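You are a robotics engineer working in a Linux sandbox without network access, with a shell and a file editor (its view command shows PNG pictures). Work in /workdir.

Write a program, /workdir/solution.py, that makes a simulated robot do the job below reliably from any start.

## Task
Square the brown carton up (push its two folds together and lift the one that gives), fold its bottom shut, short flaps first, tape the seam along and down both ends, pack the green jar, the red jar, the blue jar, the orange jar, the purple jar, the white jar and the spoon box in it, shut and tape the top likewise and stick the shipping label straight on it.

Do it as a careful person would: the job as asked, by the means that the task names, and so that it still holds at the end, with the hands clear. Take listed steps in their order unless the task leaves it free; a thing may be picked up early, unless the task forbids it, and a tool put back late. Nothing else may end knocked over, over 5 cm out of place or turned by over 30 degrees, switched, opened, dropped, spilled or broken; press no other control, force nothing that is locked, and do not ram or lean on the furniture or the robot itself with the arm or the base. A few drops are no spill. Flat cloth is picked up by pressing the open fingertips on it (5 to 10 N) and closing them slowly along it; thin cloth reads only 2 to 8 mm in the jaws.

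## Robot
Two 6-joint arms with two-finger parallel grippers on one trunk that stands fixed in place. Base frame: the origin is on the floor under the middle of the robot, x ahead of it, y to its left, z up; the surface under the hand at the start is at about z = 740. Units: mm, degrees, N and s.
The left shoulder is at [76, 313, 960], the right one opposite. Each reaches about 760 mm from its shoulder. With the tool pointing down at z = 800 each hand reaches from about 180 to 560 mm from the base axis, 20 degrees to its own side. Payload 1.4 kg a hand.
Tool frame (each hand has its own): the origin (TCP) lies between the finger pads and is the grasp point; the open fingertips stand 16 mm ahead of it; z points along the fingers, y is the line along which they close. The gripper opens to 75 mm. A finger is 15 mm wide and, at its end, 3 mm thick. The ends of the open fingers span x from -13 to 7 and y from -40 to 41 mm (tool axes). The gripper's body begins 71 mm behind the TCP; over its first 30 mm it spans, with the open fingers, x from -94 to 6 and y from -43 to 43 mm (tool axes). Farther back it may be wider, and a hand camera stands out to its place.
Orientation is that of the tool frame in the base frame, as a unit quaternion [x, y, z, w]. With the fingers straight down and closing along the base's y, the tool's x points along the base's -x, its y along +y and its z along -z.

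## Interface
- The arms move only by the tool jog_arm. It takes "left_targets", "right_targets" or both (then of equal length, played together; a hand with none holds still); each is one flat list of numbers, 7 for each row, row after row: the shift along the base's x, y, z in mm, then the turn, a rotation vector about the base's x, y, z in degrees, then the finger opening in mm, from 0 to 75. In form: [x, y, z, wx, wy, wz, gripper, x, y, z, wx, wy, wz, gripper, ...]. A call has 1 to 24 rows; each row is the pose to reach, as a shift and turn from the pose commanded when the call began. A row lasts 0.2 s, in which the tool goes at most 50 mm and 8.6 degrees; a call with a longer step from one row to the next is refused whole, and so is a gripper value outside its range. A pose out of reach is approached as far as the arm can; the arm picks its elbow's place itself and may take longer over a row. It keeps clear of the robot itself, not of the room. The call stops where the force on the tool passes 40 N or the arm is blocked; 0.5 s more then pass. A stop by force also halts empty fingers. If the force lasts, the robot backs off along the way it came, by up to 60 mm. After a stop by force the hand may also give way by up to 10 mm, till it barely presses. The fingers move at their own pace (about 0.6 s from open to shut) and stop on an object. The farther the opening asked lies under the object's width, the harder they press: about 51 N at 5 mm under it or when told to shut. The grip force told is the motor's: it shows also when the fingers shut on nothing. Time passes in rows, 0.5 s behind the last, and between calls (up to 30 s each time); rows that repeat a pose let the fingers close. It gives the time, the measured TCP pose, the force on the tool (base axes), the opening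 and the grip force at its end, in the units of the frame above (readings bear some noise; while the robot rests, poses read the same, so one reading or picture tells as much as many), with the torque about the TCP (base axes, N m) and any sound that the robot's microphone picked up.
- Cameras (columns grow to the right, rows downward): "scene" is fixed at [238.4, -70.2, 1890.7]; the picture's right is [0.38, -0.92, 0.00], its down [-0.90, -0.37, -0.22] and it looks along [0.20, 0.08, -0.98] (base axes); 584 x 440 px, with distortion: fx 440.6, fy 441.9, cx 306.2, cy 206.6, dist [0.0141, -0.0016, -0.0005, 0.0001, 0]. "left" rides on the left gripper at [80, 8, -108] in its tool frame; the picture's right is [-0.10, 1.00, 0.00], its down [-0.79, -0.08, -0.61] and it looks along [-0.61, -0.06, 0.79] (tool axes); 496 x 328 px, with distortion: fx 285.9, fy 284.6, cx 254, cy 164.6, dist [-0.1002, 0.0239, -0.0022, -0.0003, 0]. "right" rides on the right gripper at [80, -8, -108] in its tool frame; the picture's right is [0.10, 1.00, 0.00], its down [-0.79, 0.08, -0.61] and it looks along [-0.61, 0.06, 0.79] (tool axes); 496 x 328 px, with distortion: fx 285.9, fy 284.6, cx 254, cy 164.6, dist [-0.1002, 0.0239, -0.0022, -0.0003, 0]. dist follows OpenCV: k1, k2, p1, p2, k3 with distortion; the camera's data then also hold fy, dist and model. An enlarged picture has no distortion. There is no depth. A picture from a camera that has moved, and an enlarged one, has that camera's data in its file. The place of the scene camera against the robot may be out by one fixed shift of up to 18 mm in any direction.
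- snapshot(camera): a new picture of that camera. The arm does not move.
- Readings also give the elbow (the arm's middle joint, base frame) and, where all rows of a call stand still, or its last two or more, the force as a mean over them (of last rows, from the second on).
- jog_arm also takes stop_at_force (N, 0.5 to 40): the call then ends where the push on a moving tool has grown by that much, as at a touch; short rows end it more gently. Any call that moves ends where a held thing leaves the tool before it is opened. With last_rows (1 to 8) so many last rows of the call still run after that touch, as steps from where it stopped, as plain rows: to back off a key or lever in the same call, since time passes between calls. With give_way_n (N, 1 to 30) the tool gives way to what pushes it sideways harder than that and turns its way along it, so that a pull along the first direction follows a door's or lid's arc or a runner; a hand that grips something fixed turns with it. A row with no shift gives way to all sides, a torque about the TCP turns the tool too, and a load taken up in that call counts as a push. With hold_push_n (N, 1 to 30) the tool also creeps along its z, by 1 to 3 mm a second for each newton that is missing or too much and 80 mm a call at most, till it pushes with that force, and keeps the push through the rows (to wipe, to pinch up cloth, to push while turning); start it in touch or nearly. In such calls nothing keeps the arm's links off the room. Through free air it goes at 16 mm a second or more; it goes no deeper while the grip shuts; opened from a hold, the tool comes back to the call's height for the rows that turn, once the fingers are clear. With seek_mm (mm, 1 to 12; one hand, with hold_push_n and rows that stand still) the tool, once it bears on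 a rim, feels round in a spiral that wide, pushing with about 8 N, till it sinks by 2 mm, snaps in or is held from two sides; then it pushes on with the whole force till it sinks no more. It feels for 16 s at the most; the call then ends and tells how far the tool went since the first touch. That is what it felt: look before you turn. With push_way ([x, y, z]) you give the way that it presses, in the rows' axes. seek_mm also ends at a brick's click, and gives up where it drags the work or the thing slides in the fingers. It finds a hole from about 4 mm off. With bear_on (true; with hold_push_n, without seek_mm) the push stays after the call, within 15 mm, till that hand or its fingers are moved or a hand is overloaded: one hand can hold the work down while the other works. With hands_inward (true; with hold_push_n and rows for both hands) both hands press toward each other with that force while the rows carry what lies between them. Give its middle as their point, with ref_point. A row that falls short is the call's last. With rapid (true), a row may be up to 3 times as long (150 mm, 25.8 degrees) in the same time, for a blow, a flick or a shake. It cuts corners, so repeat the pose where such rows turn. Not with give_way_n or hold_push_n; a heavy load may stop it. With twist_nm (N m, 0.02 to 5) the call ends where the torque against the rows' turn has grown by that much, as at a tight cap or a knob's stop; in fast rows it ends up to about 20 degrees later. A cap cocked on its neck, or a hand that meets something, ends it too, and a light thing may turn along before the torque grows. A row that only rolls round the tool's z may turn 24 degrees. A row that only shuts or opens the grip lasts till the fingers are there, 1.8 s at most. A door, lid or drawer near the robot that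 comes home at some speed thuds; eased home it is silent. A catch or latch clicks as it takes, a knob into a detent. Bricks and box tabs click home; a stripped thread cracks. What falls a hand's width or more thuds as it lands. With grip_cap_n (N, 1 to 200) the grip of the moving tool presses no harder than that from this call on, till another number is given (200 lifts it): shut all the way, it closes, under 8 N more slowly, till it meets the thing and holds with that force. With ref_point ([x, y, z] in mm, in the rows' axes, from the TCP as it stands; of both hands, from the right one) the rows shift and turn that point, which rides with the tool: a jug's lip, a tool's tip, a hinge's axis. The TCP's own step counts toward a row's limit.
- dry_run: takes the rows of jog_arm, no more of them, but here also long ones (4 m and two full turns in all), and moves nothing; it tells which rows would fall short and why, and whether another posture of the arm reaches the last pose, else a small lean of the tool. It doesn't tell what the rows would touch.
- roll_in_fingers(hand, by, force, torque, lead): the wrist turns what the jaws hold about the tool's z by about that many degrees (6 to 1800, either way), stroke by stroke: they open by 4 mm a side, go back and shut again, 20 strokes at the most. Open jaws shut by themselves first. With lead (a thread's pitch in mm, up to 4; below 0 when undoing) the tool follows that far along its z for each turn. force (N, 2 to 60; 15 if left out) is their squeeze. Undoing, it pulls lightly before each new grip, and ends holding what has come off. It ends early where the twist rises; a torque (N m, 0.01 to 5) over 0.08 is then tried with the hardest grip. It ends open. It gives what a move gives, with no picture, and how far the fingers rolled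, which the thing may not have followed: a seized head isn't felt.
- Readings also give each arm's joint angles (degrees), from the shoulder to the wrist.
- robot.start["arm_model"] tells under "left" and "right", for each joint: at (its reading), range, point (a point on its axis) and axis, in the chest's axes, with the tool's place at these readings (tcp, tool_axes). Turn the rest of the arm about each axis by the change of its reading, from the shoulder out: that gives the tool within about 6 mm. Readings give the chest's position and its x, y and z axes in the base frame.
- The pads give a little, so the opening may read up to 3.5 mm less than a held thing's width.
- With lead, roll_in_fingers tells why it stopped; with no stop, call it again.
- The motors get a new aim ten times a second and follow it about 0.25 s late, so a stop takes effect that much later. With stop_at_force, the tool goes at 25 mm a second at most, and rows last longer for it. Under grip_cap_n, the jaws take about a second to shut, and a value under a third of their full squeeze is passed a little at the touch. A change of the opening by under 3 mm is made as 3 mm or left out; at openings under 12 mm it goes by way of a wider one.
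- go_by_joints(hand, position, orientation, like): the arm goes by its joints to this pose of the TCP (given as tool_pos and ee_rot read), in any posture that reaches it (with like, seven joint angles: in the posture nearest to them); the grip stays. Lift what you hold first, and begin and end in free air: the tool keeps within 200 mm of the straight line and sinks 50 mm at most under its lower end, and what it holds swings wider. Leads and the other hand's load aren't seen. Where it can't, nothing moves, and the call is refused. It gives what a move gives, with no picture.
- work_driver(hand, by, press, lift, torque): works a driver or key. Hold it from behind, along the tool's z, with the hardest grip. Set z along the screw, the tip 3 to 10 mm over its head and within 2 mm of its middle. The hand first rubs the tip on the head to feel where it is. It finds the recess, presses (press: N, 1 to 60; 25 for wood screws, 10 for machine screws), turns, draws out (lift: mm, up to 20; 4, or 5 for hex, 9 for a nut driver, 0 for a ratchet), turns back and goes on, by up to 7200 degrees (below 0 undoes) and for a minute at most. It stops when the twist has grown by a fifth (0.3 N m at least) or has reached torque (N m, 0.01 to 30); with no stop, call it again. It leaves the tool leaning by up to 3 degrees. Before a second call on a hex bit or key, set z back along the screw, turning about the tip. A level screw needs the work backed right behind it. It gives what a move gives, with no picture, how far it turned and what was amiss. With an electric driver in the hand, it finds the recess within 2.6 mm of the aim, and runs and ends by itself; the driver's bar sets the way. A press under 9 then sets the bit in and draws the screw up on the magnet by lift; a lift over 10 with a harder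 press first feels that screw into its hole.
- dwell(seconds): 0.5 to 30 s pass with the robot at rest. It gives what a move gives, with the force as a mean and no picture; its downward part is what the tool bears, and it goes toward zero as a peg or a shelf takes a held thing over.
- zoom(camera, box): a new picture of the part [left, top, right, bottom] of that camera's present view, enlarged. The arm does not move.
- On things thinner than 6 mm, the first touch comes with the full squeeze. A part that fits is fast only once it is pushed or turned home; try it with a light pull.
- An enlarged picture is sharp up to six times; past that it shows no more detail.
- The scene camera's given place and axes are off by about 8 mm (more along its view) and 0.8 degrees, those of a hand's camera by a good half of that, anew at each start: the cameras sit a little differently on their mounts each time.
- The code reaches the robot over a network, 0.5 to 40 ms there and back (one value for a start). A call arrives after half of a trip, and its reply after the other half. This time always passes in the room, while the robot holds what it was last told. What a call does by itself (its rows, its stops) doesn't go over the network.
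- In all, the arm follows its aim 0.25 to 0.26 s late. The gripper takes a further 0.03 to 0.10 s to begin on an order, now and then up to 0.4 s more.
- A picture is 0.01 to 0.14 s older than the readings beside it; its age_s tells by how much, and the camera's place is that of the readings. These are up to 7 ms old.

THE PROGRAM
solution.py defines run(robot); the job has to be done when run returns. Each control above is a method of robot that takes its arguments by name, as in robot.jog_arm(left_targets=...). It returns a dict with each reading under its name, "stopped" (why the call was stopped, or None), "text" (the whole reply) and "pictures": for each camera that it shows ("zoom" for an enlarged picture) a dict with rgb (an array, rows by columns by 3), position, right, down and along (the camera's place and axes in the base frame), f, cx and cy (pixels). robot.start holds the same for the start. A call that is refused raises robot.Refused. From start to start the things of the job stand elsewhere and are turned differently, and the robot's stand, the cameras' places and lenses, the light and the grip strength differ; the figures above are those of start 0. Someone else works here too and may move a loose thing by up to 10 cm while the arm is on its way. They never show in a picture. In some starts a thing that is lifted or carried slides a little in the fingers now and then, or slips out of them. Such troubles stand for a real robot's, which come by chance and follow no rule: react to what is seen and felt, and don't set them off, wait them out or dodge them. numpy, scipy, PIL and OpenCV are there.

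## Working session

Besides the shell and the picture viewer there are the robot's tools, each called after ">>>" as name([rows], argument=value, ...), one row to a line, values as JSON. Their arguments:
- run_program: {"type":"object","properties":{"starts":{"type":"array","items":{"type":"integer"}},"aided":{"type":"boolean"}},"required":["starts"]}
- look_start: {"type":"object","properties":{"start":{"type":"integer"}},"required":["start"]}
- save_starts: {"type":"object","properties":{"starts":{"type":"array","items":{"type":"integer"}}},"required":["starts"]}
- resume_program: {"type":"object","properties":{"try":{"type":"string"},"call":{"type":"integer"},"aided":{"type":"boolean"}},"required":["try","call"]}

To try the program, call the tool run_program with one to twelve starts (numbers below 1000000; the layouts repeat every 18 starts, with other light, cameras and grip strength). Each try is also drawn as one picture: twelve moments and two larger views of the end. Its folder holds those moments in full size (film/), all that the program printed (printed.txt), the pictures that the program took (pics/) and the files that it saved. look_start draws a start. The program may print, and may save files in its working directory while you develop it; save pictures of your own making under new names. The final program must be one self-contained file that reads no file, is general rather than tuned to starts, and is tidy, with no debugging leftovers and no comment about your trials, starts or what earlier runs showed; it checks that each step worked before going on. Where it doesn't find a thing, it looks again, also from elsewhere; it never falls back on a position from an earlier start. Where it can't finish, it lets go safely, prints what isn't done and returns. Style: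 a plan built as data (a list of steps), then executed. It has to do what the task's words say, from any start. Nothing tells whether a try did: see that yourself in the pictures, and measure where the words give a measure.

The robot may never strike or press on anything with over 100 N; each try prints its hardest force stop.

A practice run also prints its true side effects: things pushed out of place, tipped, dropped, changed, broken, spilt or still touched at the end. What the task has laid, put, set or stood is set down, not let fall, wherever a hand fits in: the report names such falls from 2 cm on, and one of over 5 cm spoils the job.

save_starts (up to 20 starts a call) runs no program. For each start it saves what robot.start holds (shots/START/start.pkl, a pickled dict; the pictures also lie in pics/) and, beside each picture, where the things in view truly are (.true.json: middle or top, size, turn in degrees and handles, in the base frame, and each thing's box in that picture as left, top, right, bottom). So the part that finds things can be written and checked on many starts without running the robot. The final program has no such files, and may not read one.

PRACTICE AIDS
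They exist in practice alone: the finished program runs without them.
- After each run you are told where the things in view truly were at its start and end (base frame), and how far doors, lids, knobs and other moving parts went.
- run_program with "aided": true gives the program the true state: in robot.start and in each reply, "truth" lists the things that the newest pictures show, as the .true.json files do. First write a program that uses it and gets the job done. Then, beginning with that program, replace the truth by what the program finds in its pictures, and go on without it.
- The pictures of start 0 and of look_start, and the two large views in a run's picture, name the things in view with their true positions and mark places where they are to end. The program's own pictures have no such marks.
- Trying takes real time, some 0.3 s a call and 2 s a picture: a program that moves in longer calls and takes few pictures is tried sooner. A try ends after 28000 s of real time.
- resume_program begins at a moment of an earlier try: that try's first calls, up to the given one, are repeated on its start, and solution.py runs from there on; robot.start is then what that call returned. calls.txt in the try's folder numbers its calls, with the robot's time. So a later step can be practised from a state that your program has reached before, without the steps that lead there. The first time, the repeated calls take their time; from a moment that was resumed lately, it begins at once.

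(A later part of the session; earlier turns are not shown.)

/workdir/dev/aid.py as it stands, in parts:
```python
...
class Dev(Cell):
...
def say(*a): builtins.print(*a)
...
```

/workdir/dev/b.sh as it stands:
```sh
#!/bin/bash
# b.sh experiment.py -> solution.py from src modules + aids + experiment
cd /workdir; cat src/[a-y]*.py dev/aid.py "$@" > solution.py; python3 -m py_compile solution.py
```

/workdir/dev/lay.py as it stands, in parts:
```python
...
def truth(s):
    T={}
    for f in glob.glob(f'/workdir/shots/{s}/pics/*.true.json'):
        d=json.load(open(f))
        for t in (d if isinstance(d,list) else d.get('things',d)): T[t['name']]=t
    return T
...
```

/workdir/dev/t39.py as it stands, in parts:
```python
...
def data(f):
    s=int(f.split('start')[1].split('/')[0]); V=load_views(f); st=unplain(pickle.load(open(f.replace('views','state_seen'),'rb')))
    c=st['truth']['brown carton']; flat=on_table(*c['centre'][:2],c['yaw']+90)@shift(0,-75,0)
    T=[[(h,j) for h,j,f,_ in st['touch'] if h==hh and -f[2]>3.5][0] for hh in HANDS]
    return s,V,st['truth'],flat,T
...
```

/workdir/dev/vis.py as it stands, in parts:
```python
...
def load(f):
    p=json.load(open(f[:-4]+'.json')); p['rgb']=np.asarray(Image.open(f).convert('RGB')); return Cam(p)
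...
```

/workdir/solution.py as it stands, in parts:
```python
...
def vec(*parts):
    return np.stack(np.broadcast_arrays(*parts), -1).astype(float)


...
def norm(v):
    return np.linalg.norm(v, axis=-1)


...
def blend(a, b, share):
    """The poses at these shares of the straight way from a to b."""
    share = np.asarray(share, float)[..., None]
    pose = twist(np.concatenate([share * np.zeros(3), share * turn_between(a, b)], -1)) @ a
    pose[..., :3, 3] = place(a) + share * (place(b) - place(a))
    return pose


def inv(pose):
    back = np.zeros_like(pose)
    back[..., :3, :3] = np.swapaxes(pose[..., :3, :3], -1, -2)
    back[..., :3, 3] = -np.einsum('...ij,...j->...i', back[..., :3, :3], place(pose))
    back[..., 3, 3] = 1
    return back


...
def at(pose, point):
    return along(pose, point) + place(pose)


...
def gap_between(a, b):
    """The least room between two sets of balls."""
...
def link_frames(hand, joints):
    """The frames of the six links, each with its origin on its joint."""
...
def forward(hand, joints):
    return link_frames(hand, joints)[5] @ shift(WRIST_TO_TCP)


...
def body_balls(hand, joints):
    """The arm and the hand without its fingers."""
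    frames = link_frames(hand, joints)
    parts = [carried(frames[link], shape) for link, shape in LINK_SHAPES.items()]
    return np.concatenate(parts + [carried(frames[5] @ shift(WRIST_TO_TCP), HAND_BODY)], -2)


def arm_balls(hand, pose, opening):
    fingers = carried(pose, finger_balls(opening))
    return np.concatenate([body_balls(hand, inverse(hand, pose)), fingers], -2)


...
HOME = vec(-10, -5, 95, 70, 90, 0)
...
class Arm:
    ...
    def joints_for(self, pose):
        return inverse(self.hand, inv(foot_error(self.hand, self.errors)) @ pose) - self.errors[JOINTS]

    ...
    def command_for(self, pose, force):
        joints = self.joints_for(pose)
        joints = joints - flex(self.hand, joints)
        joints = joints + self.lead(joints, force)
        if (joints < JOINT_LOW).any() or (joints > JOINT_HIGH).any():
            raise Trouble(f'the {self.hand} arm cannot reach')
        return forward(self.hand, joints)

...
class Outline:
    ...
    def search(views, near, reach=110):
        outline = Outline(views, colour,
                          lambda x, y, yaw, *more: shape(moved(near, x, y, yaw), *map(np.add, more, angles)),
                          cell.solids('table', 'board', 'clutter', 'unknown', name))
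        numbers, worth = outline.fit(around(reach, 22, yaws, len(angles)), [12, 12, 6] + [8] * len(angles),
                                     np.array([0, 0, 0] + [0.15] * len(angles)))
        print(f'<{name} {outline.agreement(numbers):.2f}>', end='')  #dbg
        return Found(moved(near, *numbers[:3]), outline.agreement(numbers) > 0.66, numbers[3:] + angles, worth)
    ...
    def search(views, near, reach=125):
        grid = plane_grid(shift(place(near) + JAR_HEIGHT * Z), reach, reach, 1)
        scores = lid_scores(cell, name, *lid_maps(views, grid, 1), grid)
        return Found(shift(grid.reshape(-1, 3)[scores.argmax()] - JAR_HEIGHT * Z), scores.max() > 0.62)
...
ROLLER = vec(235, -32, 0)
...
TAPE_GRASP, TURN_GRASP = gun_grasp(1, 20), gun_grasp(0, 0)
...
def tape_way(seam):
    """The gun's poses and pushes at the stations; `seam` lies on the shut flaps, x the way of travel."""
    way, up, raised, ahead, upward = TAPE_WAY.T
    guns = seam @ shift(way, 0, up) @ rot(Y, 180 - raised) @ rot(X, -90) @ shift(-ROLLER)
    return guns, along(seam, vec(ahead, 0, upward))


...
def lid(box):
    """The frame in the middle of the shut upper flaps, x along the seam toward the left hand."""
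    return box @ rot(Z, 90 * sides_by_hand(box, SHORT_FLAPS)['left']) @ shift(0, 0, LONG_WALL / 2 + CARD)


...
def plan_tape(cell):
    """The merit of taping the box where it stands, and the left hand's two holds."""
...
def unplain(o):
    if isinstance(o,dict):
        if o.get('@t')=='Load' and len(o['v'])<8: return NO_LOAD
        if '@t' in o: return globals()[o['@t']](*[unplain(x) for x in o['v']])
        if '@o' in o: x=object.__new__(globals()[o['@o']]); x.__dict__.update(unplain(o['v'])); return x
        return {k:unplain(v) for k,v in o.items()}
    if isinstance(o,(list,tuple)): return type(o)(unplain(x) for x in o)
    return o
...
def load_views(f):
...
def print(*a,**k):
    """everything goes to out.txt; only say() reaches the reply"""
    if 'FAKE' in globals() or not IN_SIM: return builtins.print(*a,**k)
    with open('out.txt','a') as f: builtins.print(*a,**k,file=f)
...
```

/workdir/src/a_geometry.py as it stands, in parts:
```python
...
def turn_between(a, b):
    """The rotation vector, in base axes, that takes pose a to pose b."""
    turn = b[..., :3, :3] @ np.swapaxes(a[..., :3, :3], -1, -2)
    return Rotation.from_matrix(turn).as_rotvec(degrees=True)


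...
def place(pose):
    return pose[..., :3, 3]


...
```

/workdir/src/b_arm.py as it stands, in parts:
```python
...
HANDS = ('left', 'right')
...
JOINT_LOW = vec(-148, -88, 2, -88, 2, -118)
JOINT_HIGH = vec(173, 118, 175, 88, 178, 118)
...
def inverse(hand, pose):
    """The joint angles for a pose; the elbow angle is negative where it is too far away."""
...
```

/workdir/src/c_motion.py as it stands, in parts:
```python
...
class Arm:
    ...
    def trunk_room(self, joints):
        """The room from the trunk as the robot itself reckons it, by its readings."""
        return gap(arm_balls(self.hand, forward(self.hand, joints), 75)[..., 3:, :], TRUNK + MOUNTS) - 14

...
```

```bash
cd /workdir; ls runs/060_start4 runs/060_start4/film; ls runs/060_start4/pics | tail -22; sed -n '458,466p' runs/060_start4/calls.txt | cut -c1-300; cat dev/off.py
```

```text
runs/060_start4:
calls.txt
film
film.png
out.txt
pics
printed.txt
solution.py
state_0.pkl
state_1.pkl
state_2.pkl
state_3.pkl
state_4.pkl
state_5.pkl
state_6.pkl
views.pkl

runs/060_start4/film:
00_0s.png
01_50s.png
02_96s.png
03_177s.png
04_283s.png
05_409s.png
06_502s.png
07_558s.png
08_607s.png
09_641s.png
10_726s.png
11_776s.png
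469_right.json
469_right.png
471_scene.json
471_scene.png
481_right.json
481_right.png
483_scene.json
483_scene.png
485_scene.json
485_scene.png
487_zoom.json
487_zoom.png
491_scene.json
491_scene.png
504_scene.json
504_scene.png
509_left.json
509_left.png
512_left.json
512_left.png
514_scene.json
514_scene.png
458 754.3 s jog_arm
459 755.5 s dwell
460 756.2 s jog_arm
461 757.4 s dwell
462 760.2 s jog_arm
463 760.3 s snapshot
464 761.9 s jog_arm
465 763.5 s jog_arm
466 767.6 s jog_arm
"""plans the whole job offline from a recorded 'seen' state: no physics, perception assumed right.  off.py START [first [last]]"""
import sys,glob,pickle,os,time,numpy as np
sys.path.insert(0,'/workdir'); import solution as S
start=sys.argv[1]; first=int(sys.argv[2]) if len(sys.argv)>2 else 3; last=int(sys.argv[3]) if len(sys.argv)>3 else 99
os.makedirs(f'/tmp/off{start}',exist_ok=True); os.chdir(f'/tmp/off{start}')
f=f'state_{first}.pkl' if first>3 else (sorted(glob.glob(f'/workdir/runs/*_start{start}/state_3.pkl')) or glob.glob(f'/workdir/runs/058_start{start}/state_seen.pkl'))[-1]
if len(sys.argv)>4: f=glob.glob(f'/workdir/runs/{sys.argv[4]}_start{start}/state_{first}.pkl')[0]
d=object.__new__(S.Dev); d.__dict__.update(S.unplain(pickle.load(open(f,'rb')))); d.log=[]
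if 'items' in d.__dict__:
    d.poses=dict(d.items); d.handled=set(); d.sounds=''; d.poses[S.GUN]=d.gun; d.poses[S.FEEDER]=d.label; d.things[S.GUN]=d.things.pop('gun'); d.things[S.FEEDER]=d.things.pop('feeder'); del d.items
if 'seen' in f: d.flat=d.sleeve; d.bottom_up=False; d.table=S.footing(d,('carton',FEEDER,*S.ITEMS))
class Fake:
    class Refused(Exception): pass
    def __init__(s): s.T={h:a.command for h,a in d.arms.items()}; s.r={'t':d.t}; s.jog_arm(**{h+'_targets':[0]*6+[a.opening] for h,a in d.arms.items()})
    def jog_arm(s,**kw):
        for h in S.HANDS:
            if h+'_targets' in kw:
                rows=np.reshape(kw[h+'_targets'],(-1,7)); n=len(rows); r=rows[-1]; T=S.twist([0,0,0,*r[3:6]])@s.T[h]; T[:3,3]=s.T[h][:3,3]+r[:3]; s.T[h]=T; q=S.inverse(h,T)
                s.r.update({h+'_tool_pos':list(T[:3,3]),h+'_ee_rot':list(S.Rotation.from_matrix(T[:3,:3]).as_quat()),h+'_width':r[6],h+'_joint angles':[*q[:2],0,*q[2:]]})
        s.r.update(t=s.r['t']+.5+.2*n,stopped=None,text='',pictures={}); return dict(s.r)
    def dwell(s,seconds): return dict(s.r,**{h+'_mean force':[0,0,0] for h in S.HANDS})
d.robot=Fake(); S.FAKE=True; S.TRIES=1
def expect(ok,msg):
    if not ok and ('room' in msg or 'reach' in msg): raise S.Trouble(msg)
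S.expect=expect; nop=lambda *a,**k:None
S.find_box=lambda c:np.array(c.upper); S.expect_unmoved=S.held_rep=S.pack_rep=S.take_view=S.tape_rep=S.label_rep=nop
S.find_sleeve=S.find_item=S.find_label=lambda c,*a:c.go_home(*S.HANDS); S.find_gun=lambda c:c.go_home('right')
S.item_search=S.gun_search=lambda *a:(lambda v,near,r:S.Found(near,True)); S.Dev.st=S.Dev.ang=S.Dev.snap=nop; S.Dev.grip=lambda c,h,o:(S.Cell.grip(c,h,o),np.nan)[1]; S.holds_on=lambda a:True; S.Dev.catch_up=S.Dev.press=lambda *a,**k:0
_p=S.push_flaps; S.push_flaps=lambda *a:(_p(*a),[0,0])[1]
S.go(d,first,last)
```

```bash
cd /workdir; cat > /tmp/g.py <<'E'
import sys,pickle,glob; sys.path.insert(0,'/workdir')
import solution as S, numpy as np
from solution import *
for s in (1,4,6,12,16):
    V=load_views(f'runs/060_start{s}/views.pkl')
    d=object.__new__(Dev); d.__dict__.update(unplain(pickle.load(open(f'runs/060_start{s}/state_6.pkl','rb'))))
    v=[v for v in V if v.tag=='at start'][-1]
    d.things=v.cell['things']; d.box=v.cell['box']; d.upper=v.cell['upper']
    sc,(a,b)=plan_tape(d)
    guns,push=tape_way(lid(d.box)); R=d.arms['right']; L=d.arms['left']; R.load=v.arms['right']['load']; R.contact=at(inv(TAPE_GRASP),ROLLER)
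    lt=b.way[-1]; lr=L.command_for(lt,-13*Z); lm=forward('left',L.joints_for(lt))
    out=[]
    for k in range(12,20):
        rt=guns[k]@TAPE_GRASP; rr=R.command_for(rt,push[k]); rm=forward('right',R.joints_for(rt))
        A,B=arm_balls('left',lr,0),arm_balls('right',rr,0)
        D=norm(A[:,None,:3]-B[:,:3])-A[:,None,3]-B[:,3]; i,j=np.unravel_index(D.argmin(),D.shape)
        out.append(f"{k}:{gap_between(arm_balls('left',lt,0),arm_balls('right',rt,22)):.0f}/{gap_between(arm_balls('left',lm,0),arm_balls('right',rm,22)):.0f}/{D.min():.0f}({i},{j})")
    print(s,*out)
print(len(body_balls('left',HOME)))
E
python3 /tmp/g.py
```

```text
1 12:55/58/60(6,40) 13:44/46/44(4,90) 14:40/43/41(4,90) 15:37/35/32(1,24) 16:30/31/28(1,24) 17:31/33/52(1,24) 18:52/49/68(0,25) 19:55/61/61(5,64)
4 12:55/51/52(6,40) 13:45/40/36(6,66) 14:41/36/33(4,90) 15:35/34/33(2,64) 16:29/26/25(1,24) 17:30/27/47(1,24) 18:46/47/62(1,33) 19:56/50/54(5,64)
6 12:51/52/52(6,40) 13:40/39/35(4,90) 14:37/34/31(4,90) 15:29/29/28(2,64) 16:23/21/20(1,24) 17:24/22/42(1,24) 18:42/43/58(1,33) 19:53/52/54(5,64)
12 12:52/49/46(6,40) 13:42/38/34(4,90) 14:39/34/31(4,90) 15:26/24/26(1,24) 16:23/17/15(1,24) 17:24/17/38(1,24) 18:35/34/51(0,24) 19:54/49/51(5,64)
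16 12:42/41/46(5,64) 13:26/29/22(4,64) 14:21/23/17(4,90) 15:21/20/15(4,90) 16:13/22/21(1,24) 17:13/22/39(4,22) 18:32/42/50(1,9) 19:42/42/45(5,64)
39
```

```bash
cd /workdir; cat > dev/x19.py <<'E'
def run(robot):
    d=Dev(robot); rng=np.random.default_rng(int(robot.start['left_tool_pos'][0]*10)); data=[]
    q0={h:inverse(h,d.arms[h].command) for h in HANDS}
    def sample(h):
        while True:
            q=rng.uniform(JOINT_LOW+8,JOINT_HIGH-8,(400,6)); T=forward(h,q); p=place(T)
            ok=(p[:,0]>220)&(p[:,0]<560)&(np.abs(p[:,1])<260)&(p[:,2]>790)&(p[:,2]<1120)&(T[:,2,2]<0.2)&(q[:,2]>40)
            q=q[ok]; q=q[np.abs(inverse(h,forward(h,q))-q).max(-1)<0.5]
            if len(q):
                q=q[d.arms[h].trunk_room(q)>25]
            if len(q): return q[0]
    t0=time.time()
    while len(data)<500 and time.time()-t0<330:
        a,b=HANDS if rng.random()<.5 else HANDS[::-1]
        qa,qb=sample(a),sample(b); op=[float(rng.choice([0,40,75])) for _ in HANDS]
        Qa=np.linspace(q0[a],qa,7)[1:]; Ta=forward(a,Qa); A=arm_balls(a,Ta[-1],op[0])
        if gap_between(arm_balls(a,Ta,75),arm_balls(b,forward(b,q0[b]),75)).min()<70 or d.arms[a].trunk_room(Qa).min()<15: continue
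        Q=np.linspace(q0[b],qb,41); g=gap_between(arm_balls(b,forward(b,Q),op[1]),A)
        if g.min()>0 or d.arms[b].trunk_room(Q).min()<15: continue
        i=np.argmax(g<80); j=np.argmax(g<0)
        Qb=np.vstack([np.linspace(q0[b],Q[max(i-1,0)],5)[1:],np.linspace(Q[max(i-1,0)],Q[j],15)[1:]])
        Ts={a:np.concatenate([Ta,Ta[-1:].repeat(18,0)]),b:np.concatenate([forward(b,q0[b])[None].repeat(6,0),forward(b,Qb)])}
        kw={h+'_targets':[float(x) for T in Ts[h] for x in(*place(T-d.arms[h].command),*turn_between(d.arms[h].command,T),o)] for h,o in zip((a,b),op)}
        try: r=robot.dry_run(**kw)
        except robot.Refused as e: print('refused',e); continue
        data.append((a,b,op,Ts,r['text']))
        if len(data)<4: say(r['text'][:700])
    pickle.dump(data,open('probe.pkl','wb')); say(len(data))
E
dev/b.sh dev/x19.py
```

```text
(no output)
```

>>> run_program(starts=[6], aided=true)

```text
start 6: the program ran to its end; ended at 66 s after 500 calls; force stops 0; side effects: none; picture: runs/061_start6/film.png
truly, at the start (base frame, mm): brown carton middle [373.0, 5.0, 742.0], turned -90.0 degrees; green jar middle [244.0, 161.0, 768.0], turned 162.0 degrees; brown carton inside top [333.0, 5.0, 818.0], turned -90.0 degrees; red jar middle [242.0, 236.0, 768.0], turned 97.0 degrees; blue jar middle [449.0, 180.0, 768.0], turned 134.0 degrees; orange jar middle [317.0, 239.0, 768.0], turned -89.0 degrees; purple jar middle [575.0, 93.0, 768.0], turned -171.0 degrees; white jar middle [446.0, 279.0, 768.0], turned -28.0 degrees; spoon box middle [600.0, 204.0, 756.0], turned 100.0 degrees; shipping label middle [483.0, -465.0, 815.0], turned -90.0 degrees; brown carton front bottom flap middle [289.0, 5.0, 742.0], turned to 0.0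 degrees (shut 90.0, open 0.0); brown carton left bottom flap middle [293.0, 40.0, 748.0], turned to 0.0 degrees (shut 90.0, open 0.0); brown carton back bottom flap middle [289.0, -145.0, 751.0], turned to 0.0 degrees (shut 90.0, open 0.0); brown carton left wall middle [373.0, 40.0, 748.0], turned to 2.0 degrees (shut 90.0, open 0.0); brown carton back wall middle [373.0, -145.0, 751.0], turned to 178.0 degrees (shut 90.0, open 0.0); brown carton right bottom flap middle [293.0, -180.0, 744.0], turned to -0.0 degrees (shut 90.0, open 0.0)
truly, at the end (base frame, mm): brown carton middle [373.0, 5.0, 742.0], turned -90.0 degrees; green jar middle [244.0, 161.0, 768.0], turned 162.0 degrees; brown carton inside top [333.0, 5.0, 818.0], turned -90.0 degrees; red jar middle [242.0, 236.0, 768.0], turned 97.0 degrees; blue jar middle [449.0, 180.0, 768.0], turned 134.0 degrees; orange jar middle [317.0, 239.0, 768.0], turned -89.0 degrees; purple jar middle [575.0, 93.0, 768.0], turned -171.0 degrees; white jar middle [446.0, 279.0, 768.0], turned -28.0 degrees; spoon box middle [600.0, 204.0, 756.0], turned 100.0 degrees; shipping label middle [483.0, -465.0, 815.0], turned -90.0 degrees; brown carton front bottom flap middle [289.0, 5.0, 742.0], turned to 0.0 degrees (shut 90.0, open 0.0); brown carton left bottom flap middle [293.0, 40.0, 748.0], turned to 0.0 degrees (shut 90.0, open 0.0); brown carton back bottom flap middle [289.0, -145.0, 751.0], turned to 0.0 degrees (shut 90.0, open 0.0); brown carton left wall middle [373.0, 40.0, 748.0], turned to 2.0 degrees (shut 90.0, open 0.0); brown carton back wall middle [373.0, -145.0, 751.0], turned to 178.0 degrees (shut 90.0, open 0.0); brown carton right bottom flap middle [293.0, -180.0, 744.0], turned to -0.0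 degrees (shut 90.0, open 0.0)
truly, parts that move: brown carton front bottom flap turns from 90 (shut) to 0 (open) degrees: 0 at the start, 0 to 0 on the way, 0 at the end; brown carton left bottom flap turns from 90 (shut) to 0 (open) degrees: 0 at the start, 0 to 0 on the way, 0 at the end; brown carton back bottom flap turns from 90 (shut) to 0 (open) degrees: 0 at the start, 0 to 0 on the way, 0 at the end; brown carton left wall turns from 90 (shut) to 0 (open) degrees: 2 at the start, 2 to 2 on the way, 2 at the end; brown carton back wall turns from 90 (shut) to 0 (open) degrees: 178 at the start, 178 to 178 on the way, 178 at the end; brown carton right bottom flap turns from 90 (shut) to 0 (open) degrees: -0 at the start, -0 to -0 on the way, -0 at the end
left hand would fall short: row 23, 24 (row 23: the arm would meet the other arm; short by 9.0 mm and 1.0 degrees; another posture of the arm reaches the last pose)
right hand would fall short: row 23, 24 (row 23: the arm would meet the other arm; short by 4.0 mm and 2.0 degrees; another posture of the arm reaches the last pose)
every row is in reach
500
```

```bash
cd /workdir; cat > /tmp/g.py <<'E'
import sys,pickle,glob,re,collections; sys.path.insert(0,'/workdir')
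from solution import *
D=pickle.load(open('runs/061_start6/probe.pkl','rb'))
names=['up']*3+['fore']*5+['wrist']*2+['plate']*20+['cyl']*3+['pl2']+['bar']*4+['cam']+['fing']*200
R=[]; none=0; out=[]
for a,b,op,Ts,t in D:
    m=re.search(r'(\w+) hand would fall short: row ([\d, ]+) \(row (\d+): the arm would meet the other arm; short by ([\d.]+) mm and ([\d.]+)',t)
    if not m: none+=1; 
    if not m:
        if 'every' not in t: print(t[:150])
        k=None
    else:
        k=int(m[3])-1
        if m[1]!=b or k<8: print('early',k,m[1]==b); continue
    A=arm_balls(a,Ts[a][-1],op[0])
    def G(T):
        B=arm_balls(b,T,op[1]); X_=norm(A[:,None,:3]-B[:,:3])-A[:,None,3]-B[:,3]; i,j=np.unravel_index(X_.argmin(),X_.shape); return X_.min(),tuple(sorted((names[i],names[j])))
    if k is None: R.append((G(Ts[b][-1])[1],-20)); out.append((a,b,op,Ts[a][-1],Ts[b][6:],None)); continue
    step=norm(place(Ts[b][k]-Ts[b][k-1])); sh=np.clip(1-float(m[4])/max(step,1e-3),0,1)
    T=blend(Ts[b][k-1],Ts[b][k],sh); g,p=G(T); R.append((p,g)); out.append((a,b,op,Ts[a][-1],Ts[b][6:k],T))
pickle.dump(out,open('/tmp/bound.pkl','wb'))
by=collections.defaultdict(list)
for p,g in R: by[p].append(g)
for p,g in sorted(by.items()): print(p,len(g),np.percentile(g,[0,25,50,75,90,100]).round())
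E
python3 /tmp/g.py | tail -50
```

```text
right hand would fall short: row 6 (row 6: joint 4 at its end (1 is at the shoulder); short by 39.0 mm and 202.0 degrees; another posture of the arm r
right hand would fall short: row 6, 7, 8, 9, 10, 11, 12, 13, 14, 15, 16, 17, 18, 19, 20, 21, 22, 23, 24 (row 6: joint 4 at its end (1 is at the should
left hand would fall short: row 24 (row 24: the arm can't take that pose from this posture; short by 12.0 mm and 245.0 degrees; no clear posture reach
right hand would fall short: row 6, 7, 8, 9, 10, 11, 12, 13, 14, 15, 16, 17, 18, 19, 20, 21, 22, 23, 24 (row 6: joint 4 at its end (1 is at the should
('bar', 'fing') 4 [-20. -20.  -9.   4.   5.   7.]
('bar', 'plate') 2 [-20. -20. -20. -20. -20. -20.]
('bar', 'wrist') 1 [-20. -20. -20. -20. -20. -20.]
('cam', 'cam') 7 [-20. -20. -20. -20. -10.   4.]
('cam', 'cyl') 3 [-20. -20. -20. -10.  -4.  -0.]
('cam', 'fing') 44 [-20. -20. -20. -20. -20. -20.]
('cam', 'fore') 7 [-20. -20. -20. -20. -11.   3.]
('cam', 'pl2') 2 [-20. -20. -20. -20. -20. -20.]
('cam', 'plate') 16 [-20. -20. -20. -20. -20. -20.]
('cam', 'wrist') 20 [-20. -20. -20. -20. -19.  -1.]
('cyl', 'fing') 22 [-20.  -0.   3.  13.  22.  40.]
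('cyl', 'plate') 1 [-20. -20. -20. -20. -20. -20.]
('cyl', 'wrist') 11 [-20. -10.   2.   3.   4.  12.]
('fing', 'fing') 79 [-20. -20. -20. -20. -20.  13.]
('fing', 'fore') 45 [-20.   2.   9.  15.  27.  37.]
('fing', 'pl2') 2 [-20. -20. -20. -20. -20. -20.]
('fing', 'plate') 52 [-20. -20. -20. -20.  -1.  23.]
('fing', 'wrist') 85 [-20. -20.   2.  10.  19.  31.]
('fore', 'fore') 1 [4. 4. 4. 4. 4. 4.]
('fore', 'plate') 4 [15. 20. 26. 31. 32. 33.]
('fore', 'wrist') 27 [-20.  -3.   5.   7.  16.  23.]
('pl2', 'wrist') 1 [-20. -20. -20. -20. -20. -20.]
('plate', 'plate') 4 [-20. -20. -20. -15.  -5.   2.]
('plate', 'wrist') 28 [-20.  -5.  10.  19.  22.  29.]
('wrist', 'wrist') 32 [-20. -20. -20. -20.   2.   4.]
```

```bash
cd /workdir; cat > /tmp/g2.py <<'E'
import sys,pickle,collections; sys.path.insert(0,'/workdir')
from solution import *
O=pickle.load(open('/tmp/bound.pkl','rb'))
def skel(h,T):
    F=link_frames(h,inverse(h,T)); return np.stack([place(F[1]),place(F[2]),place(F[3]),place(F[4]),place(T)],-2)
u=np.linspace(0,1,41)
def segd(P,Q):
    A=P[:-1,None]+u[:,None]*(P[1:]-P[:-1])[:,None]; B=Q[:-1,None]+u[:,None]*(Q[1:]-Q[:-1])[:,None]
    return norm(A[:,None,:,None]-B[None,:,None])
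by=collections.defaultdict(list); free=[]
for a,b,op,Ta,Tb,T in O:
    if T is None: D=segd(skel(a,Ta),skel(b,Tb[-1])); i=np.unravel_index(D.argmin(),D.shape); free.append((D.min().round(),i)); continue
    D=segd(skel(a,Ta),skel(b,T)); i=np.unravel_index(D.argmin(),D.shape); by[tuple(sorted(i[:2]))].append((D.min(),u[i[2]],u[i[3]],*i[:2]))
for k,v in sorted(by.items()):
    print(k,len(v),np.percentile([x[0] for x in v],[0,10,25,50,75,90,100]).round())
print(np.percentile([f[0] for f in free],[0,2,10,25,50]))
for x in sorted(by[(3,3)])[::2]: print(np.round(x,2),end=' ')
E
python3 /tmp/g2.py
```

```text
(np.int64(1), np.int64(1)) 2 [106. 108. 111. 115. 120. 123. 125.]
(np.int64(1), np.int64(2)) 8 [ 99. 108. 113. 137. 144. 145. 147.]
(np.int64(1), np.int64(3)) 34 [ 57.  67.  74.  95. 120. 144. 180.]
(np.int64(2), np.int64(2)) 9 [121. 122. 125. 132. 134. 144. 147.]
(np.int64(2), np.int64(3)) 83 [ 55.  73.  82.  98. 125. 139. 178.]
(np.int64(3), np.int64(3)) 55 [ 40.  62.  86. 109. 124. 143. 190.]
[ 17.   37.5  51.8  72.  105. ]
[39.7  1.   0.1  3.   3. ] [46.4  1.   0.1  3.   3. ] [59.6  0.3  1.   3.   3. ] [64.   1.   0.2  3.   3. ] [70.7  0.2  1.   3.   3. ] [74.9  1.   0.2  3.   3. ] [82.6  0.3  1.   3.   3. ] [86.9  0.6  1.   3.   3. ] [90.7  0.2  1.   3.   3. ] [100.7   0.3   1.    3.    3. ] [103.6   1.    0.5   3.    3. ] [104.6   1.    0.2   3.    3. ] [106.8   0.7   1.    3.    3. ] [107.4   1.    0.1   3.    3. ] [109.4   0.8   0.2   3.    3. ] [115.2   1.    0.2   3.    3. ] [119.7   0.5   1.    3.    3. ] [120.    0.1   0.4   3.    3. ] [122.2   0.2   1.    3.    3. ] [122.4   0.6   1.    3.    3. ] [123.8   0.7   0.    3.    3. ] [127.8   0.    1.    3.    3. ] [130.4   1.    0.6   3.    3. ] [138.1   0.6   0.7   3.    3. ] [139.7   1.    0.3   3.    3. ] [154.2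   0.6   1.    3.    3. ] [163.7   0.7   1.    3.    3. ] [190.5   0.4   1.    3.    3. ] 
```

```bash
cd /workdir; cat > /tmp/g3.py <<'E'
import sys,pickle,collections; sys.path.insert(0,'/workdir')
from solution import *
from scipy.optimize import least_squares
O=pickle.load(open('/tmp/bound.pkl','rb'))
def fr(h,T):
    F=link_frames(h,inverse(h,T)); return np.array([F[1],F[2],F[3],F[4],T])
Bd=np.array([(fr(a,Ta),fr(b,T)) for a,b,op,Ta,Tb,T in O if T is not None])
Fr=np.array([(fr(a,Ta),fr(b,Tb[-1])) for a,b,op,Ta,Tb,T in O if T is None]+[(fr(a,Ta),fr(b,Tb[-2])) for a,b,op,Ta,Tb,T in O if T is not None and len(Tb)>2])
u=np.linspace(0,1,9)[:,None]
# capsules: link index, p, q, r
init=[(0,(0,0,0),(0,0,264),45),(1,(-60,0,0),(-60,0,245),45),(2,(-40,0,0),(-60,0,74),40),(4,(-44,0,-170),(-44,0,-80),40),(4,(-30,0,-60),(0,0,0),30)]
L=[c[0] for c in init]; x0=np.array([[c[1][0],c[1][2],c[2][0],c[2][2],c[3]] for c in init],float)
def dist(F,x,skip):
    x=x.reshape(-1,5); P=[at(F[:,:,l][:,:,None],vec(c[0],0,c[1])+u*vec(c[2]-c[0],0,c[3]-c[1])) for l,c in zip(L,x)]
    D=np.array([[norm(P[i][:,0,:,None]-P[j][:,1,None]).min((1,2))-x[i,4]-x[j,4]+(999 if (i,j) in skip or (j,i) in skip else 0) for j in range(len(L))] for i in range(len(L))])
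    return D.reshape(-1,len(F))
for skip in ([],[(4,4)],[(4,4),(3,4)],[(4,4),(3,4),(3,3)]):
    def res(x): return np.r_[dist(Bd,x,skip).min(0),np.minimum(dist(Fr,x,skip).min(0),0),(x-x0.ravel())/30]
    r=least_squares(res,x0.ravel(),loss='soft_l1',f_scale=3,max_nfev=60)
    e=r.fun[:len(Bd)]; print(skip,round(r.cost),np.percentile(e,[0,5,25,50,75,95,100]).round(),np.percentile(r.fun[len(Bd):-len(r.x)],[0,2,5,10]).round()); print(r.x.reshape(-1,5).round())
E
time python3 /tmp/g3.py
```

```text
[] 7547 [-21. -11.  -2.   7.  18.  36.  74.] [-29. -13. -10.  -5.]
[[   0.    0.    0.  264.   45.]
 [ -30.   -1.  -53.  259.   57.]
 [ -21.   22.  -40.   70.   51.]
 [ -43. -183.  -49.  -79.   47.]
 [ -34.  -63.   -1.  -13.   23.]]
[(4, 4)] 4613 [-29. -12.  -2.   4.  10.  19.  33.] [-29. -14.  -7.  -3.]
[[   0.    0.    0.  264.   45.]
 [ -49.  -10.  -59.  258.   45.]
 [  20.   40.  -78.   76.   29.]
 [ -58. -178.  -48. -124.   23.]
 [ -44.  -73.  -12.  -46.   64.]]
[(4, 4), (3, 4)] 4925 [-32. -12.  -2.   3.  11.  19.  34.] [-32. -15.  -8.  -3.]
[[   0.    0.    0.  264.   45.]
 [ -49.  -12.  -56.  261.   46.]
 [ -30.   16.  -75.   75.   30.]
 [ -44. -153.  -46.  -72.   42.]
 [ -43.  -74.  -12.  -47.   64.]]
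[(4, 4), (3, 4), (3, 3)] 5049 [-30. -14.  -3.   4.  10.  20.  41.] [-28. -17.  -9.  -3.]
[[  0.   0.   0. 264.  45.]
 [-73. -21. -41. 272.  46.]
 [ -6. -12. -69.  78.  35.]
 [-40. -75. -40. -75.  66.]
 [-24. -64.  -8. -37.  56.]]
real	3m55.688s
user	3m17.886s
sys	0m51.910s
```

```bash
cd /workdir; for s in 6 13 14 17; do echo "--- $s"; sed -n '/^gauge/,/== 6/p' runs/060_start$s/out.txt | grep -v "^  File\|squeezed(\(5\|8\|10\)" | cut -c1-200 | head -44; done
```

```text
--- 6
gauge[ 8.8 -1.5  0.2] gre[2 -0] red[1 -1] blu[-1 -1] ora[0 -0] pur[-1 1] whi[-1 0] spo[-0 1] fla[2 1] gun[0 1] lab[-2 -1] yaw[-0.  -0.2  0.3 -0.6]
== 3 square the carton up [call 219 t=313 real 292 cpu 37 mem 269]
<carton 0.98><spoon box 0.00>strayed 0 [234] squeezed(1,) |L p[314 105 746] e[5 -6 3] F[  0.6 -17.9  -0.2] w0 |R p[326 -249 750] e[-6 6 0] F[-0.3 17.4 -0.2] w36
     lw=2 rw=2 [374 5 742] y-90 t0
[235] squeezed(2, 3, 4) |L p[315 106 746] e[5 -5 3] F[ -0.2 -13.7  -0.9] w0 |R p[327 -233 818] e[-5 2 -2] F[-0.9 10.6  2.2] w35
     lw=29 rw=29 [375 4 742] y-90 t0
     lw=56 rw=56 [375 4 754] y-90 t6
     lw=73 rw=73 [376 -114 752] y-88 t5
     lw=106 rw=106 [380 -121 742] y-86 t0
[242] held |L p[311 -15 745] e[2 -1 2] F[-0.5 -2.2  0.8] w0 |R p[329 -192 884] e[-3 11 2] F[ 0.1 -1.  -5.8] w34
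     lw=108 rw=108 [380 -122 743] y-86 t1
[248] over |L p[309 87 872] e[-0 1 -1] F[ 0.1 -2.1 -1.5] w0 |R p[328 -139 845] e[-5 1 0] F[ 1.1  0.2 -6.3] w34
     lw=135 rw=135 [381 -132 742] y-86 t0
<carton 0.39><carton 0.23><carton 0.17><carton 0.02><carton 0.51><carton 0.60><carton 0.75><carton 0.75><carton 0.09><carton 0.19><carton 0.67><carton 0.87><spoon box 0.00>== 4 stand it bottom up [cal
stand -inf 1.85
carry [380 -40 860] [90] [np.float64(2.15), np.float64(2.16)]
strayed 0 [281] carried |L p[459 55 873] e[-2 -3 1] F[-1.6 -3.3  2. ] w0 |R p[438 -168 875] e[-4 4 0] F[0.4 5.2 0.3] w0
     lw=88 rw=88 [428 -57 800] y84 t20
[283] carried |L p[358 73 890] e[3 -2 1] F[-0.4 -6.  -0. ] w0 |R p[357 -153 891] e[1 3 2] F[0.1 5.5 0. ] w0
     lw=88 rw=88 [288 -41 876] y90 t79
[285] carried |L p[382 68 864] e[2 -8 6] F[ 0.2 -2.3  0.1] w0 |R p[381 -147 864] e[1 8 6] F[0.3 1.6 0.9] w0
     lw=69 rw=69 [341 -43 863] y74 t90
<carton 0.66><spoon box 0.00>   box [420 -18 860] [74] err [-47 2 0] yaw 0.4 [18 -1 -17 8]     lw=70 rw=70? [340 -42 861] y74 t90
== 5 fold the bottom shut [call 298 t=470 real 433 cpu 51 mem 269]
flaps [np.float64(1.97), np.float64(1.97)]
strayed 0 [303] pushed |L p[453 105 851] e[-1 7 -2] F[ 2.   1.4 -3.2] w62 |R p[387 -139 851] e[-1 -4 -2] F[-3.1 -3.5  2. ] w62
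     lw=88 rw=88 ltf=165 rtf=154 [347 7 861] y75 t90
<carton 0.89><spoon box 0.00>   box [419 -11 860] [75] err [-5 5 0] yaw 0.8 [88 -3 88 2]     lw=87 rw=87 ltf=92 rtf=86 [348 6 861] y74 t90
short [7 5] seen [88 -3 88 2]
flaps [np.float64(2.05), np.float64(1.92)]
strayed 0 [320] pushed |L p[401 -5 906] e[-5 3 -6] F[ 1.3  0.1 -8.5] w0 |R p[432 -18 910] e[-0 -4 -5] F[-0.7 -0.8 -6.2] w0
     lw=89 rw=89 btf=90 ltf=92 rtf=91 ftf=90 [350 4 861] y75 t90
<carton 0.98><spoon box 0.00>   box [418 -12 860] [75] err [-3 1 0] yaw 0.5 [88 51 88 47]     lw=89 rw=89 btf=48? ltf=92 rtf=88? ftf=48? [351 4 861] y75 t90
short [9 6] seen [88 51 88 47]
== 6 tape the bottom [call 333 t=557 real 499 cpu 59 mem 269]
--- 13
gauge[13.5 -0.1 -0.3] gre[3 -1] red[0 -1] blu[-0 1] ora[0 1] pur[-1 -0] whi[-0 0] spo[-0 0] fla[2 2] gun[-0 -1] lab[-0 -0] yaw[-0.4 -0.6 -0.2  0.6]
== 3 square the carton up [call 219 t=316 real 327 cpu 38 mem 285]
<carton 0.94><spoon box 0.90>move blue jar left Hold(lean=0, offset=0, depth=18.0) 2.23 2.23 [305 350 786]
item check False [  9. -10.   0.]
square the carton up: the blue jar is no longer where it was
   at expect:25 < take_item:2165 < move_item:2197 < make_room:2373 < square:2460 < attempt:2591 [235]
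     lw=2 rw=2? [357 172 742] y-88 t0
<carton 0.93><spoon box 0.90>move blue jar left Hold(lean=0, offset=0, depth=18.0) 2.23 2.23 [305 350 786]
item check False [  7. -10.   0.]
square the carton up: the blue jar is no longer where it was
   at expect:25 < take_item:2165 < move_item:2197 < make_room:2373 < square:2460 < attempt:2591 [256]
     lw=2 rw=2? [357 172 742] y-88 t0
<carton 0.94><spoon box 0.90>move blue jar left Hold(lean=0, offset=0, depth=18.0) 2.23 2.23 [305 350 786]
item check False [11.  2.  0.]
square the carton up: the blue jar is no longer where it was
   at expect:25 < take_item:2165 < move_item:2197 < make_room:2373 < square:2460 < attempt:2591 [277]
     lw=2 rw=2? [357 172 742] y-88 t0
memory 285 cpu 52
--- 14
gauge[ 1.7 -1.3 -0. ] gre[0 -0] red[0 1] blu[-2 -0] ora[1 1] pur[-1 -0] whi[-1 -0] spo[-0 0] fla[3 -1] gun[0 0] lab[-0 0] yaw[-0.  -0.1  0.1  0.2]
== 3 square the carton up [call 224 t=327 real 307 cpu 37 mem 255]
<carton 0.84><spoon box 0.80>strayed 0 [239] squeezed(1,) |L p[504 160 747] e[0 -8 4] F[ -0.7 -17.9  -0.8] w0 |R p[486 -194 750] e[-2 9 1] F[ 0.8 16.6  1.3] w35
     lw=2 rw=2 [518 53 742] y-90 t0
[240] squeezed(2, 3, 4) |L p[505 164 746] e[1 -3 3] F[ -0.8 -12.6   0.9] w0 |R p[486 -186 816] e[-2 -3 -3] F[ 0.6 13.1 -0.1] w35
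     lw=2 rw=2 [518 53 742] y-90 t0
[241] squeezed(3, 2, 1, 0) |L p[505 167 744] e[1 -0 1] F[-0.  -0.6 -1.4] w0 |R p[487 -204 749] e[-1 -1 -0] F[ 0.7  0.6 -1.1] w34
     lw=2 rw=2 [518 53 742] y-90 t0
[244] squeezed(1,) |L p[504 159 746] e[-0 -8 4] F[ -0.9 -17.3   0.1] w0 |R p[486 -193 750] e[-1 9 2] F[ 1.  17.2 -0.5] w35
     lw=2 rw=2 [518 53 742] y-90 t0
[245] squeezed(2, 3, 4) |L p[506 165 746] e[2 -2 3] F[ -0.9 -13.5  -0.4] w0 |R p[485 -185 814] e[-3 -2 -3] F[ 0.1 12.5  1.7] w35
     lw=2 rw=2 [518 53 742] y-90 t0
[246] squeezed(3, 2, 1, 0) |L p[505 168 744] e[1 1 1] F[-0.  -1.  -1.6] w0 |R p[488 -202 749] e[0 0 1] F[ 0.3  0.6 -1.4] w34
     lw=2 rw=2 [518 53 742] y-90 t0
[249] squeezed(1,) |L p[505 160 747] e[1 -8 4] F[ -0.7 -18.2  -1.6] w0 |R p[487 -194 753] e[-1 9 2] F[ 1.2 17.1 -1.3] w35
     lw=3 rw=3 [518 53 742] y-90 t0
[250] squeezed(2, 3, 4) |L p[502 162 746] e[-2 -5 3] F[ -0.4 -11.3   1.9] w0 |R p[489 -177 820] e[1 6 -0] F[ 0.4 11.2 -1. ] w35
     lw=30 rw=30 [518 53 742] y-90 t0
     lw=56 rw=56 [518 53 742] y-90 t0
     lw=75 rw=75 [518 53 742] y-90 t0
     lw=108 rw=108 [518 53 742] y-90 t0
[255] held |L p[505 37 746] e[1 -0 3] F[-0.4 -4.8 -0.3] w0 |R p[494 -139 888] e[6 12 5] F[-0.5 -1.  -7.1] w34
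     lw=110 rw=110 [518 53 742] y-90 t0
[259] over |L p[504 138 872] e[0 1 -1] F[-0.3  0.6  0.5] w0 |R p[490 -88 852] e[2 1 6] F[  1.    1.2 -10.9] w34
     lw=135 rw=135 [518 53 742] y-90 t0
<carton 0.14><carton 0.17><carton 0.89><carton 0.81><spoon box 0.80>== 4 stand it bottom up [call 271 t=415 real 383 cpu 43 mem 255]
stand -inf 1.57
carry [420 0 860] [90] [np.float64(2.16), np.float64(1.45)]
strayed 0 [276] carried |L p[490 52 871] e[-3 -1 -0] F[ 0.1 -6.5 -0.3] w0 |R p[486 -173 873] e[-2 5 0] F[-1.5  3.1  2.9] w0
     lw=89 rw=89 [461 -61 797] y-91 t20
[278] carried |L p[396 113 893] e[-0 -3 4] F[-0.1 -5.7 -0.1] w0 |R p[399 -111 893] e[3 5 3] F[-1.   5.6 -0.8] w0
     lw=71 rw=71 [354 22 818] y-86 t31
[280] carried |L p[421 112 862] e[1 -3 4] F[-0.6 -5.6 -0.3] w0 |R p[421 -109 862] e[1 7 3] F[0.6 2.5 2.3] w0
     lw=67 rw=67 [402 27 779] y-87 t16
<carton 0.63><carton 0.34><carton 0.62><carton 0.39><carton 0.27><carton 0.43><carton 0.34><carton 0.55>stand it bottom up: the carton is not to be seen
   at locate:1213 < find_box:1241 < find_box:2744 < stand_box:2420 < turn_up:2473 < attempt:2591 [348]
     lw=76 rw=76 [419 27 742] y-87 t0
<carton 0.56><carton 0.37><carton 0.64><carton 0.40><carton 0.44><carton 0.41><carton 0.31><carton 0.56>stand it bottom up: the carton is not to be seen
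   at locate:1213 < find_box:1241 < find_box:2744 < attempt:2590 [417]
     lw=76 rw=76 [419 27 742] y-87 t0
<carton 0.55><carton 0.30><carton 0.62><carton 0.42><carton 0.24><carton 0.41><carton 0.36><carton 0.56>stand it bottom up: the carton is not to be seen
   at locate:1213 < find_box:1241 < find_box:2744 < attempt:2590 [486]
     lw=76 rw=76 [419 27 742] y-87 t0
memory 255 cpu 70
--- 17
gauge[-3.6  0.7  0.6] gre[1 1] red[-0 -1] blu[-2 -1] ora[1 0] pur[-3 1] whi[-0 -1] spo[0 -1] fla[2 2] gun[3 -0] lab[-1 1] yaw[-0.3  0.5 -0.9 -1. ]
== 3 square the carton up [call 223 t=324 real 302 cpu 37 mem 298]
<carton 0.86><spoon box 0.71>strayed 0 [238] squeezed(1,) |L p[321 177 746] e[3 -7 3] F[ -1.5 -18.   -1.8] w0 |R p[302 -179 751] e[3 7 2] F[ 0.5 18.4 -3.9] w35
     lw=2 rw=2 [311 78 742] y-92 t0
[239] squeezed(2, 3, 4) |L p[320 179 746] e[2 -5 3] F[ -1.2 -12.7  -0.4] w0 |R p[305 -161 821] e[5 5 2] F[-0.4 13.  -7.7] w35
     lw=30 rw=30 [311 78 742] y-92 t0
     lw=58 rw=58 [310 78 754] y-92 t7
     lw=74 rw=74 [303 -39 753] y-93 t6
     lw=108 rw=108 [303 -46 743] y-93 t1
[246] held |L p[312 57 744] e[1 -2 1] F[ 0.  -0.9  2.2] w0 |R p[303 -117 886] e[1 13 3] F[ 0.6 -1.1 -7. ] w33
     lw=109 rw=109 [303 -47 743] y-93 t1
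[250] over |L p[315 159 873] e[-1 0 -0] F[0.1 0.9 1.1] w0 |R p[305 -67 850] e[-0 1 4] F[ -1.1   2.1 -11.8] w34
     lw=135 rw=135 [303 -59 742] y-93 t0
<carton 0.16><carton 0.86><carton 0.74><carton 0.86><spoon box 0.47>== 4 stand it bottom up [call 262 t=398 real 364 cpu 42 mem 298]
stand -inf 1.87
carry [380 0 818] [90] [np.float64(2.23), np.float64(2.21)]
strayed 0 [267] carried |L p[335 63 837] e[2 -3 3] F[-0.4 -5.7 -0.6] w0 |R p[322 -161 838] e[0 4 3] F[0.1 4.8 0.1] w0
     lw=98 rw=98 [321 -50 753] y-93 t3
[269] carried |L p[382 112 836] e[1 -3 2] F[-0.  -4.1  0.4] w0 |R p[382 -111 839] e[1 5 5] F[-0.2  5.5 -1. ] w0
     lw=100 rw=100 [374 -4 754] y-89 t3
[271] carried |L p[382 115 817] e[1 -0 1] F[-0.1 -8.2 -1.3] w0 |R p[381 -108 829] e[0 8 13] F[-0.3  9.6 -6.6] w0
     lw=99 rw=99 [374 -4 742] y-89 t0
<carton 0.98><spoon box 0.00>   box [380 -7 818] [90] err [-2 -0 -3] yaw -0.2 [4 2 2 0]     lw=90 rw=90 [374 -4 742] y-89 t0
stand -inf 1.76
carry [380 0 860] [90] [np.float64(1.67), np.float64(2.14)]
strayed 0 [289] carried |L p[376 103 879] e[0 -8 7] F[ 0.2 -4.3 -1.4] w0 |R p[372 -115 874] e[-4 6 2] F[-0.9  1.7  2.6] w0
     lw=109 rw=109 [360 -15 781] y-92 t11
[291] carried |L p[359 108 892] e[4 -8 3] F[-0.1 -3.2  1. ] w0 |R p[356 -109 895] e[0 6 6] F[-0.2  4.2 -1. ] w0
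     lw=110 rw=110 [300 -16 817] y-96 t34
[293] carried |L p[383 109 862] e[3 -7 4] F[-0.5 -3.5  0.3] w0 |R p[383 -107 864] e[2 9 6] F[0.3 1.6 0.5] w0
     lw=113 rw=113 [386 -16 769] y-90 t11
<carton 0.83><spoon box 0.00>   box [355 -2 860] [89] err [-3 -52 -118] yaw -0.1 [19 -3 0 -14]     lw=90 rw=90 [376 0 742] y-90 t0
== 5 fold the bottom shut [call 306 t=512 real 480 cpu 75 mem 298]
flaps [np.float64(1.97), np.float64(1.97)]
strayed 0 [310] ['stopped in row 15 (left hand): the force on the tool passed its limit at 54 N (the readings are from after the stop); the commanded pose is now the me']
fold the bottom shut: stopped in row 15 (left hand): the force on the tool passed its limit at 54 N (the readings are from after the stop); the commanded pose is now the measured one
   at play:515 < move:484 < push_flaps:1786 < fold_flaps:2478 < fold_bottom:2488 < attempt:2591 [310]
     lw=90 rw=90 [376 0 742] y-90 t0
<carton 0.79><spoon box 0.00>   box [355 -4 860] [90] err [-1 -52 -118] yaw 0.6 [22 -8 -2 -6]     lw=90 rw=90 [376 0 742] y-90 t0
flaps [np.float64(1.97), np.float64(1.97)]
strayed 0 [328] ['stopped in row 14 (left hand): the force on the tool passed its limit at 62 N (the readings are from after the stop); the commanded pose is now the me']
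fold the bottom shut: stopped in row 14 (left hand): the force on the tool passed its limit at 62 N (the readings are from after the stop); the commanded pose is now the measured one
   at play:515 < move:484 < push_flaps:1786 < fold_flaps:2478 < fold_bottom:2488 < attempt:2591 [328]
     lw=90 rw=90 [377 0 742] y-90 t0
```

```bash
cd /workdir; cat > /tmp/v.py <<'E'
import sys; sys.path.insert(0,'/workdir')
from solution import *
run,a,b=sys.argv[1],int(sys.argv[2]),int(sys.argv[3])
V=[v for v in load_views(f'runs/{run}/views.pkl') if a<=v.n<=b]
for v in V:
    t=v.truth.get('brown carton'); print(v.n,getattr(v,'hand','scene'),t and (t['centre'],t['yaw'],t['tilt']))
ims=[cv2.resize(v.rgb,(496,328)) for v in V]
while len(ims)%3: ims.append(0*ims[0])
cv2.imwrite('pics/m.png',np.vstack([np.hstack(ims[i:i+3]) for i in range(0,len(ims),3)])[...,::-1])
E
python3 /tmp/v.py 060_start6 249 280
```

```text
254 left None
258 right ([487.0, -66.0, 742.0], 83.0, 0)
262 left ([487.0, -66.0, 742.0], 83.0, 0)
266 right ([487.0, -66.0, 742.0], 83.0, 0)
270 left ([487.0, -66.0, 742.0], 83.0, 0)
274 right ([487.0, -66.0, 742.0], 83.0, 0)
276 scene ([487.0, -66.0, 742.0], 83.0, 0)
279 scene ([487.0, -66.0, 742.0], 83.0, 0)
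```

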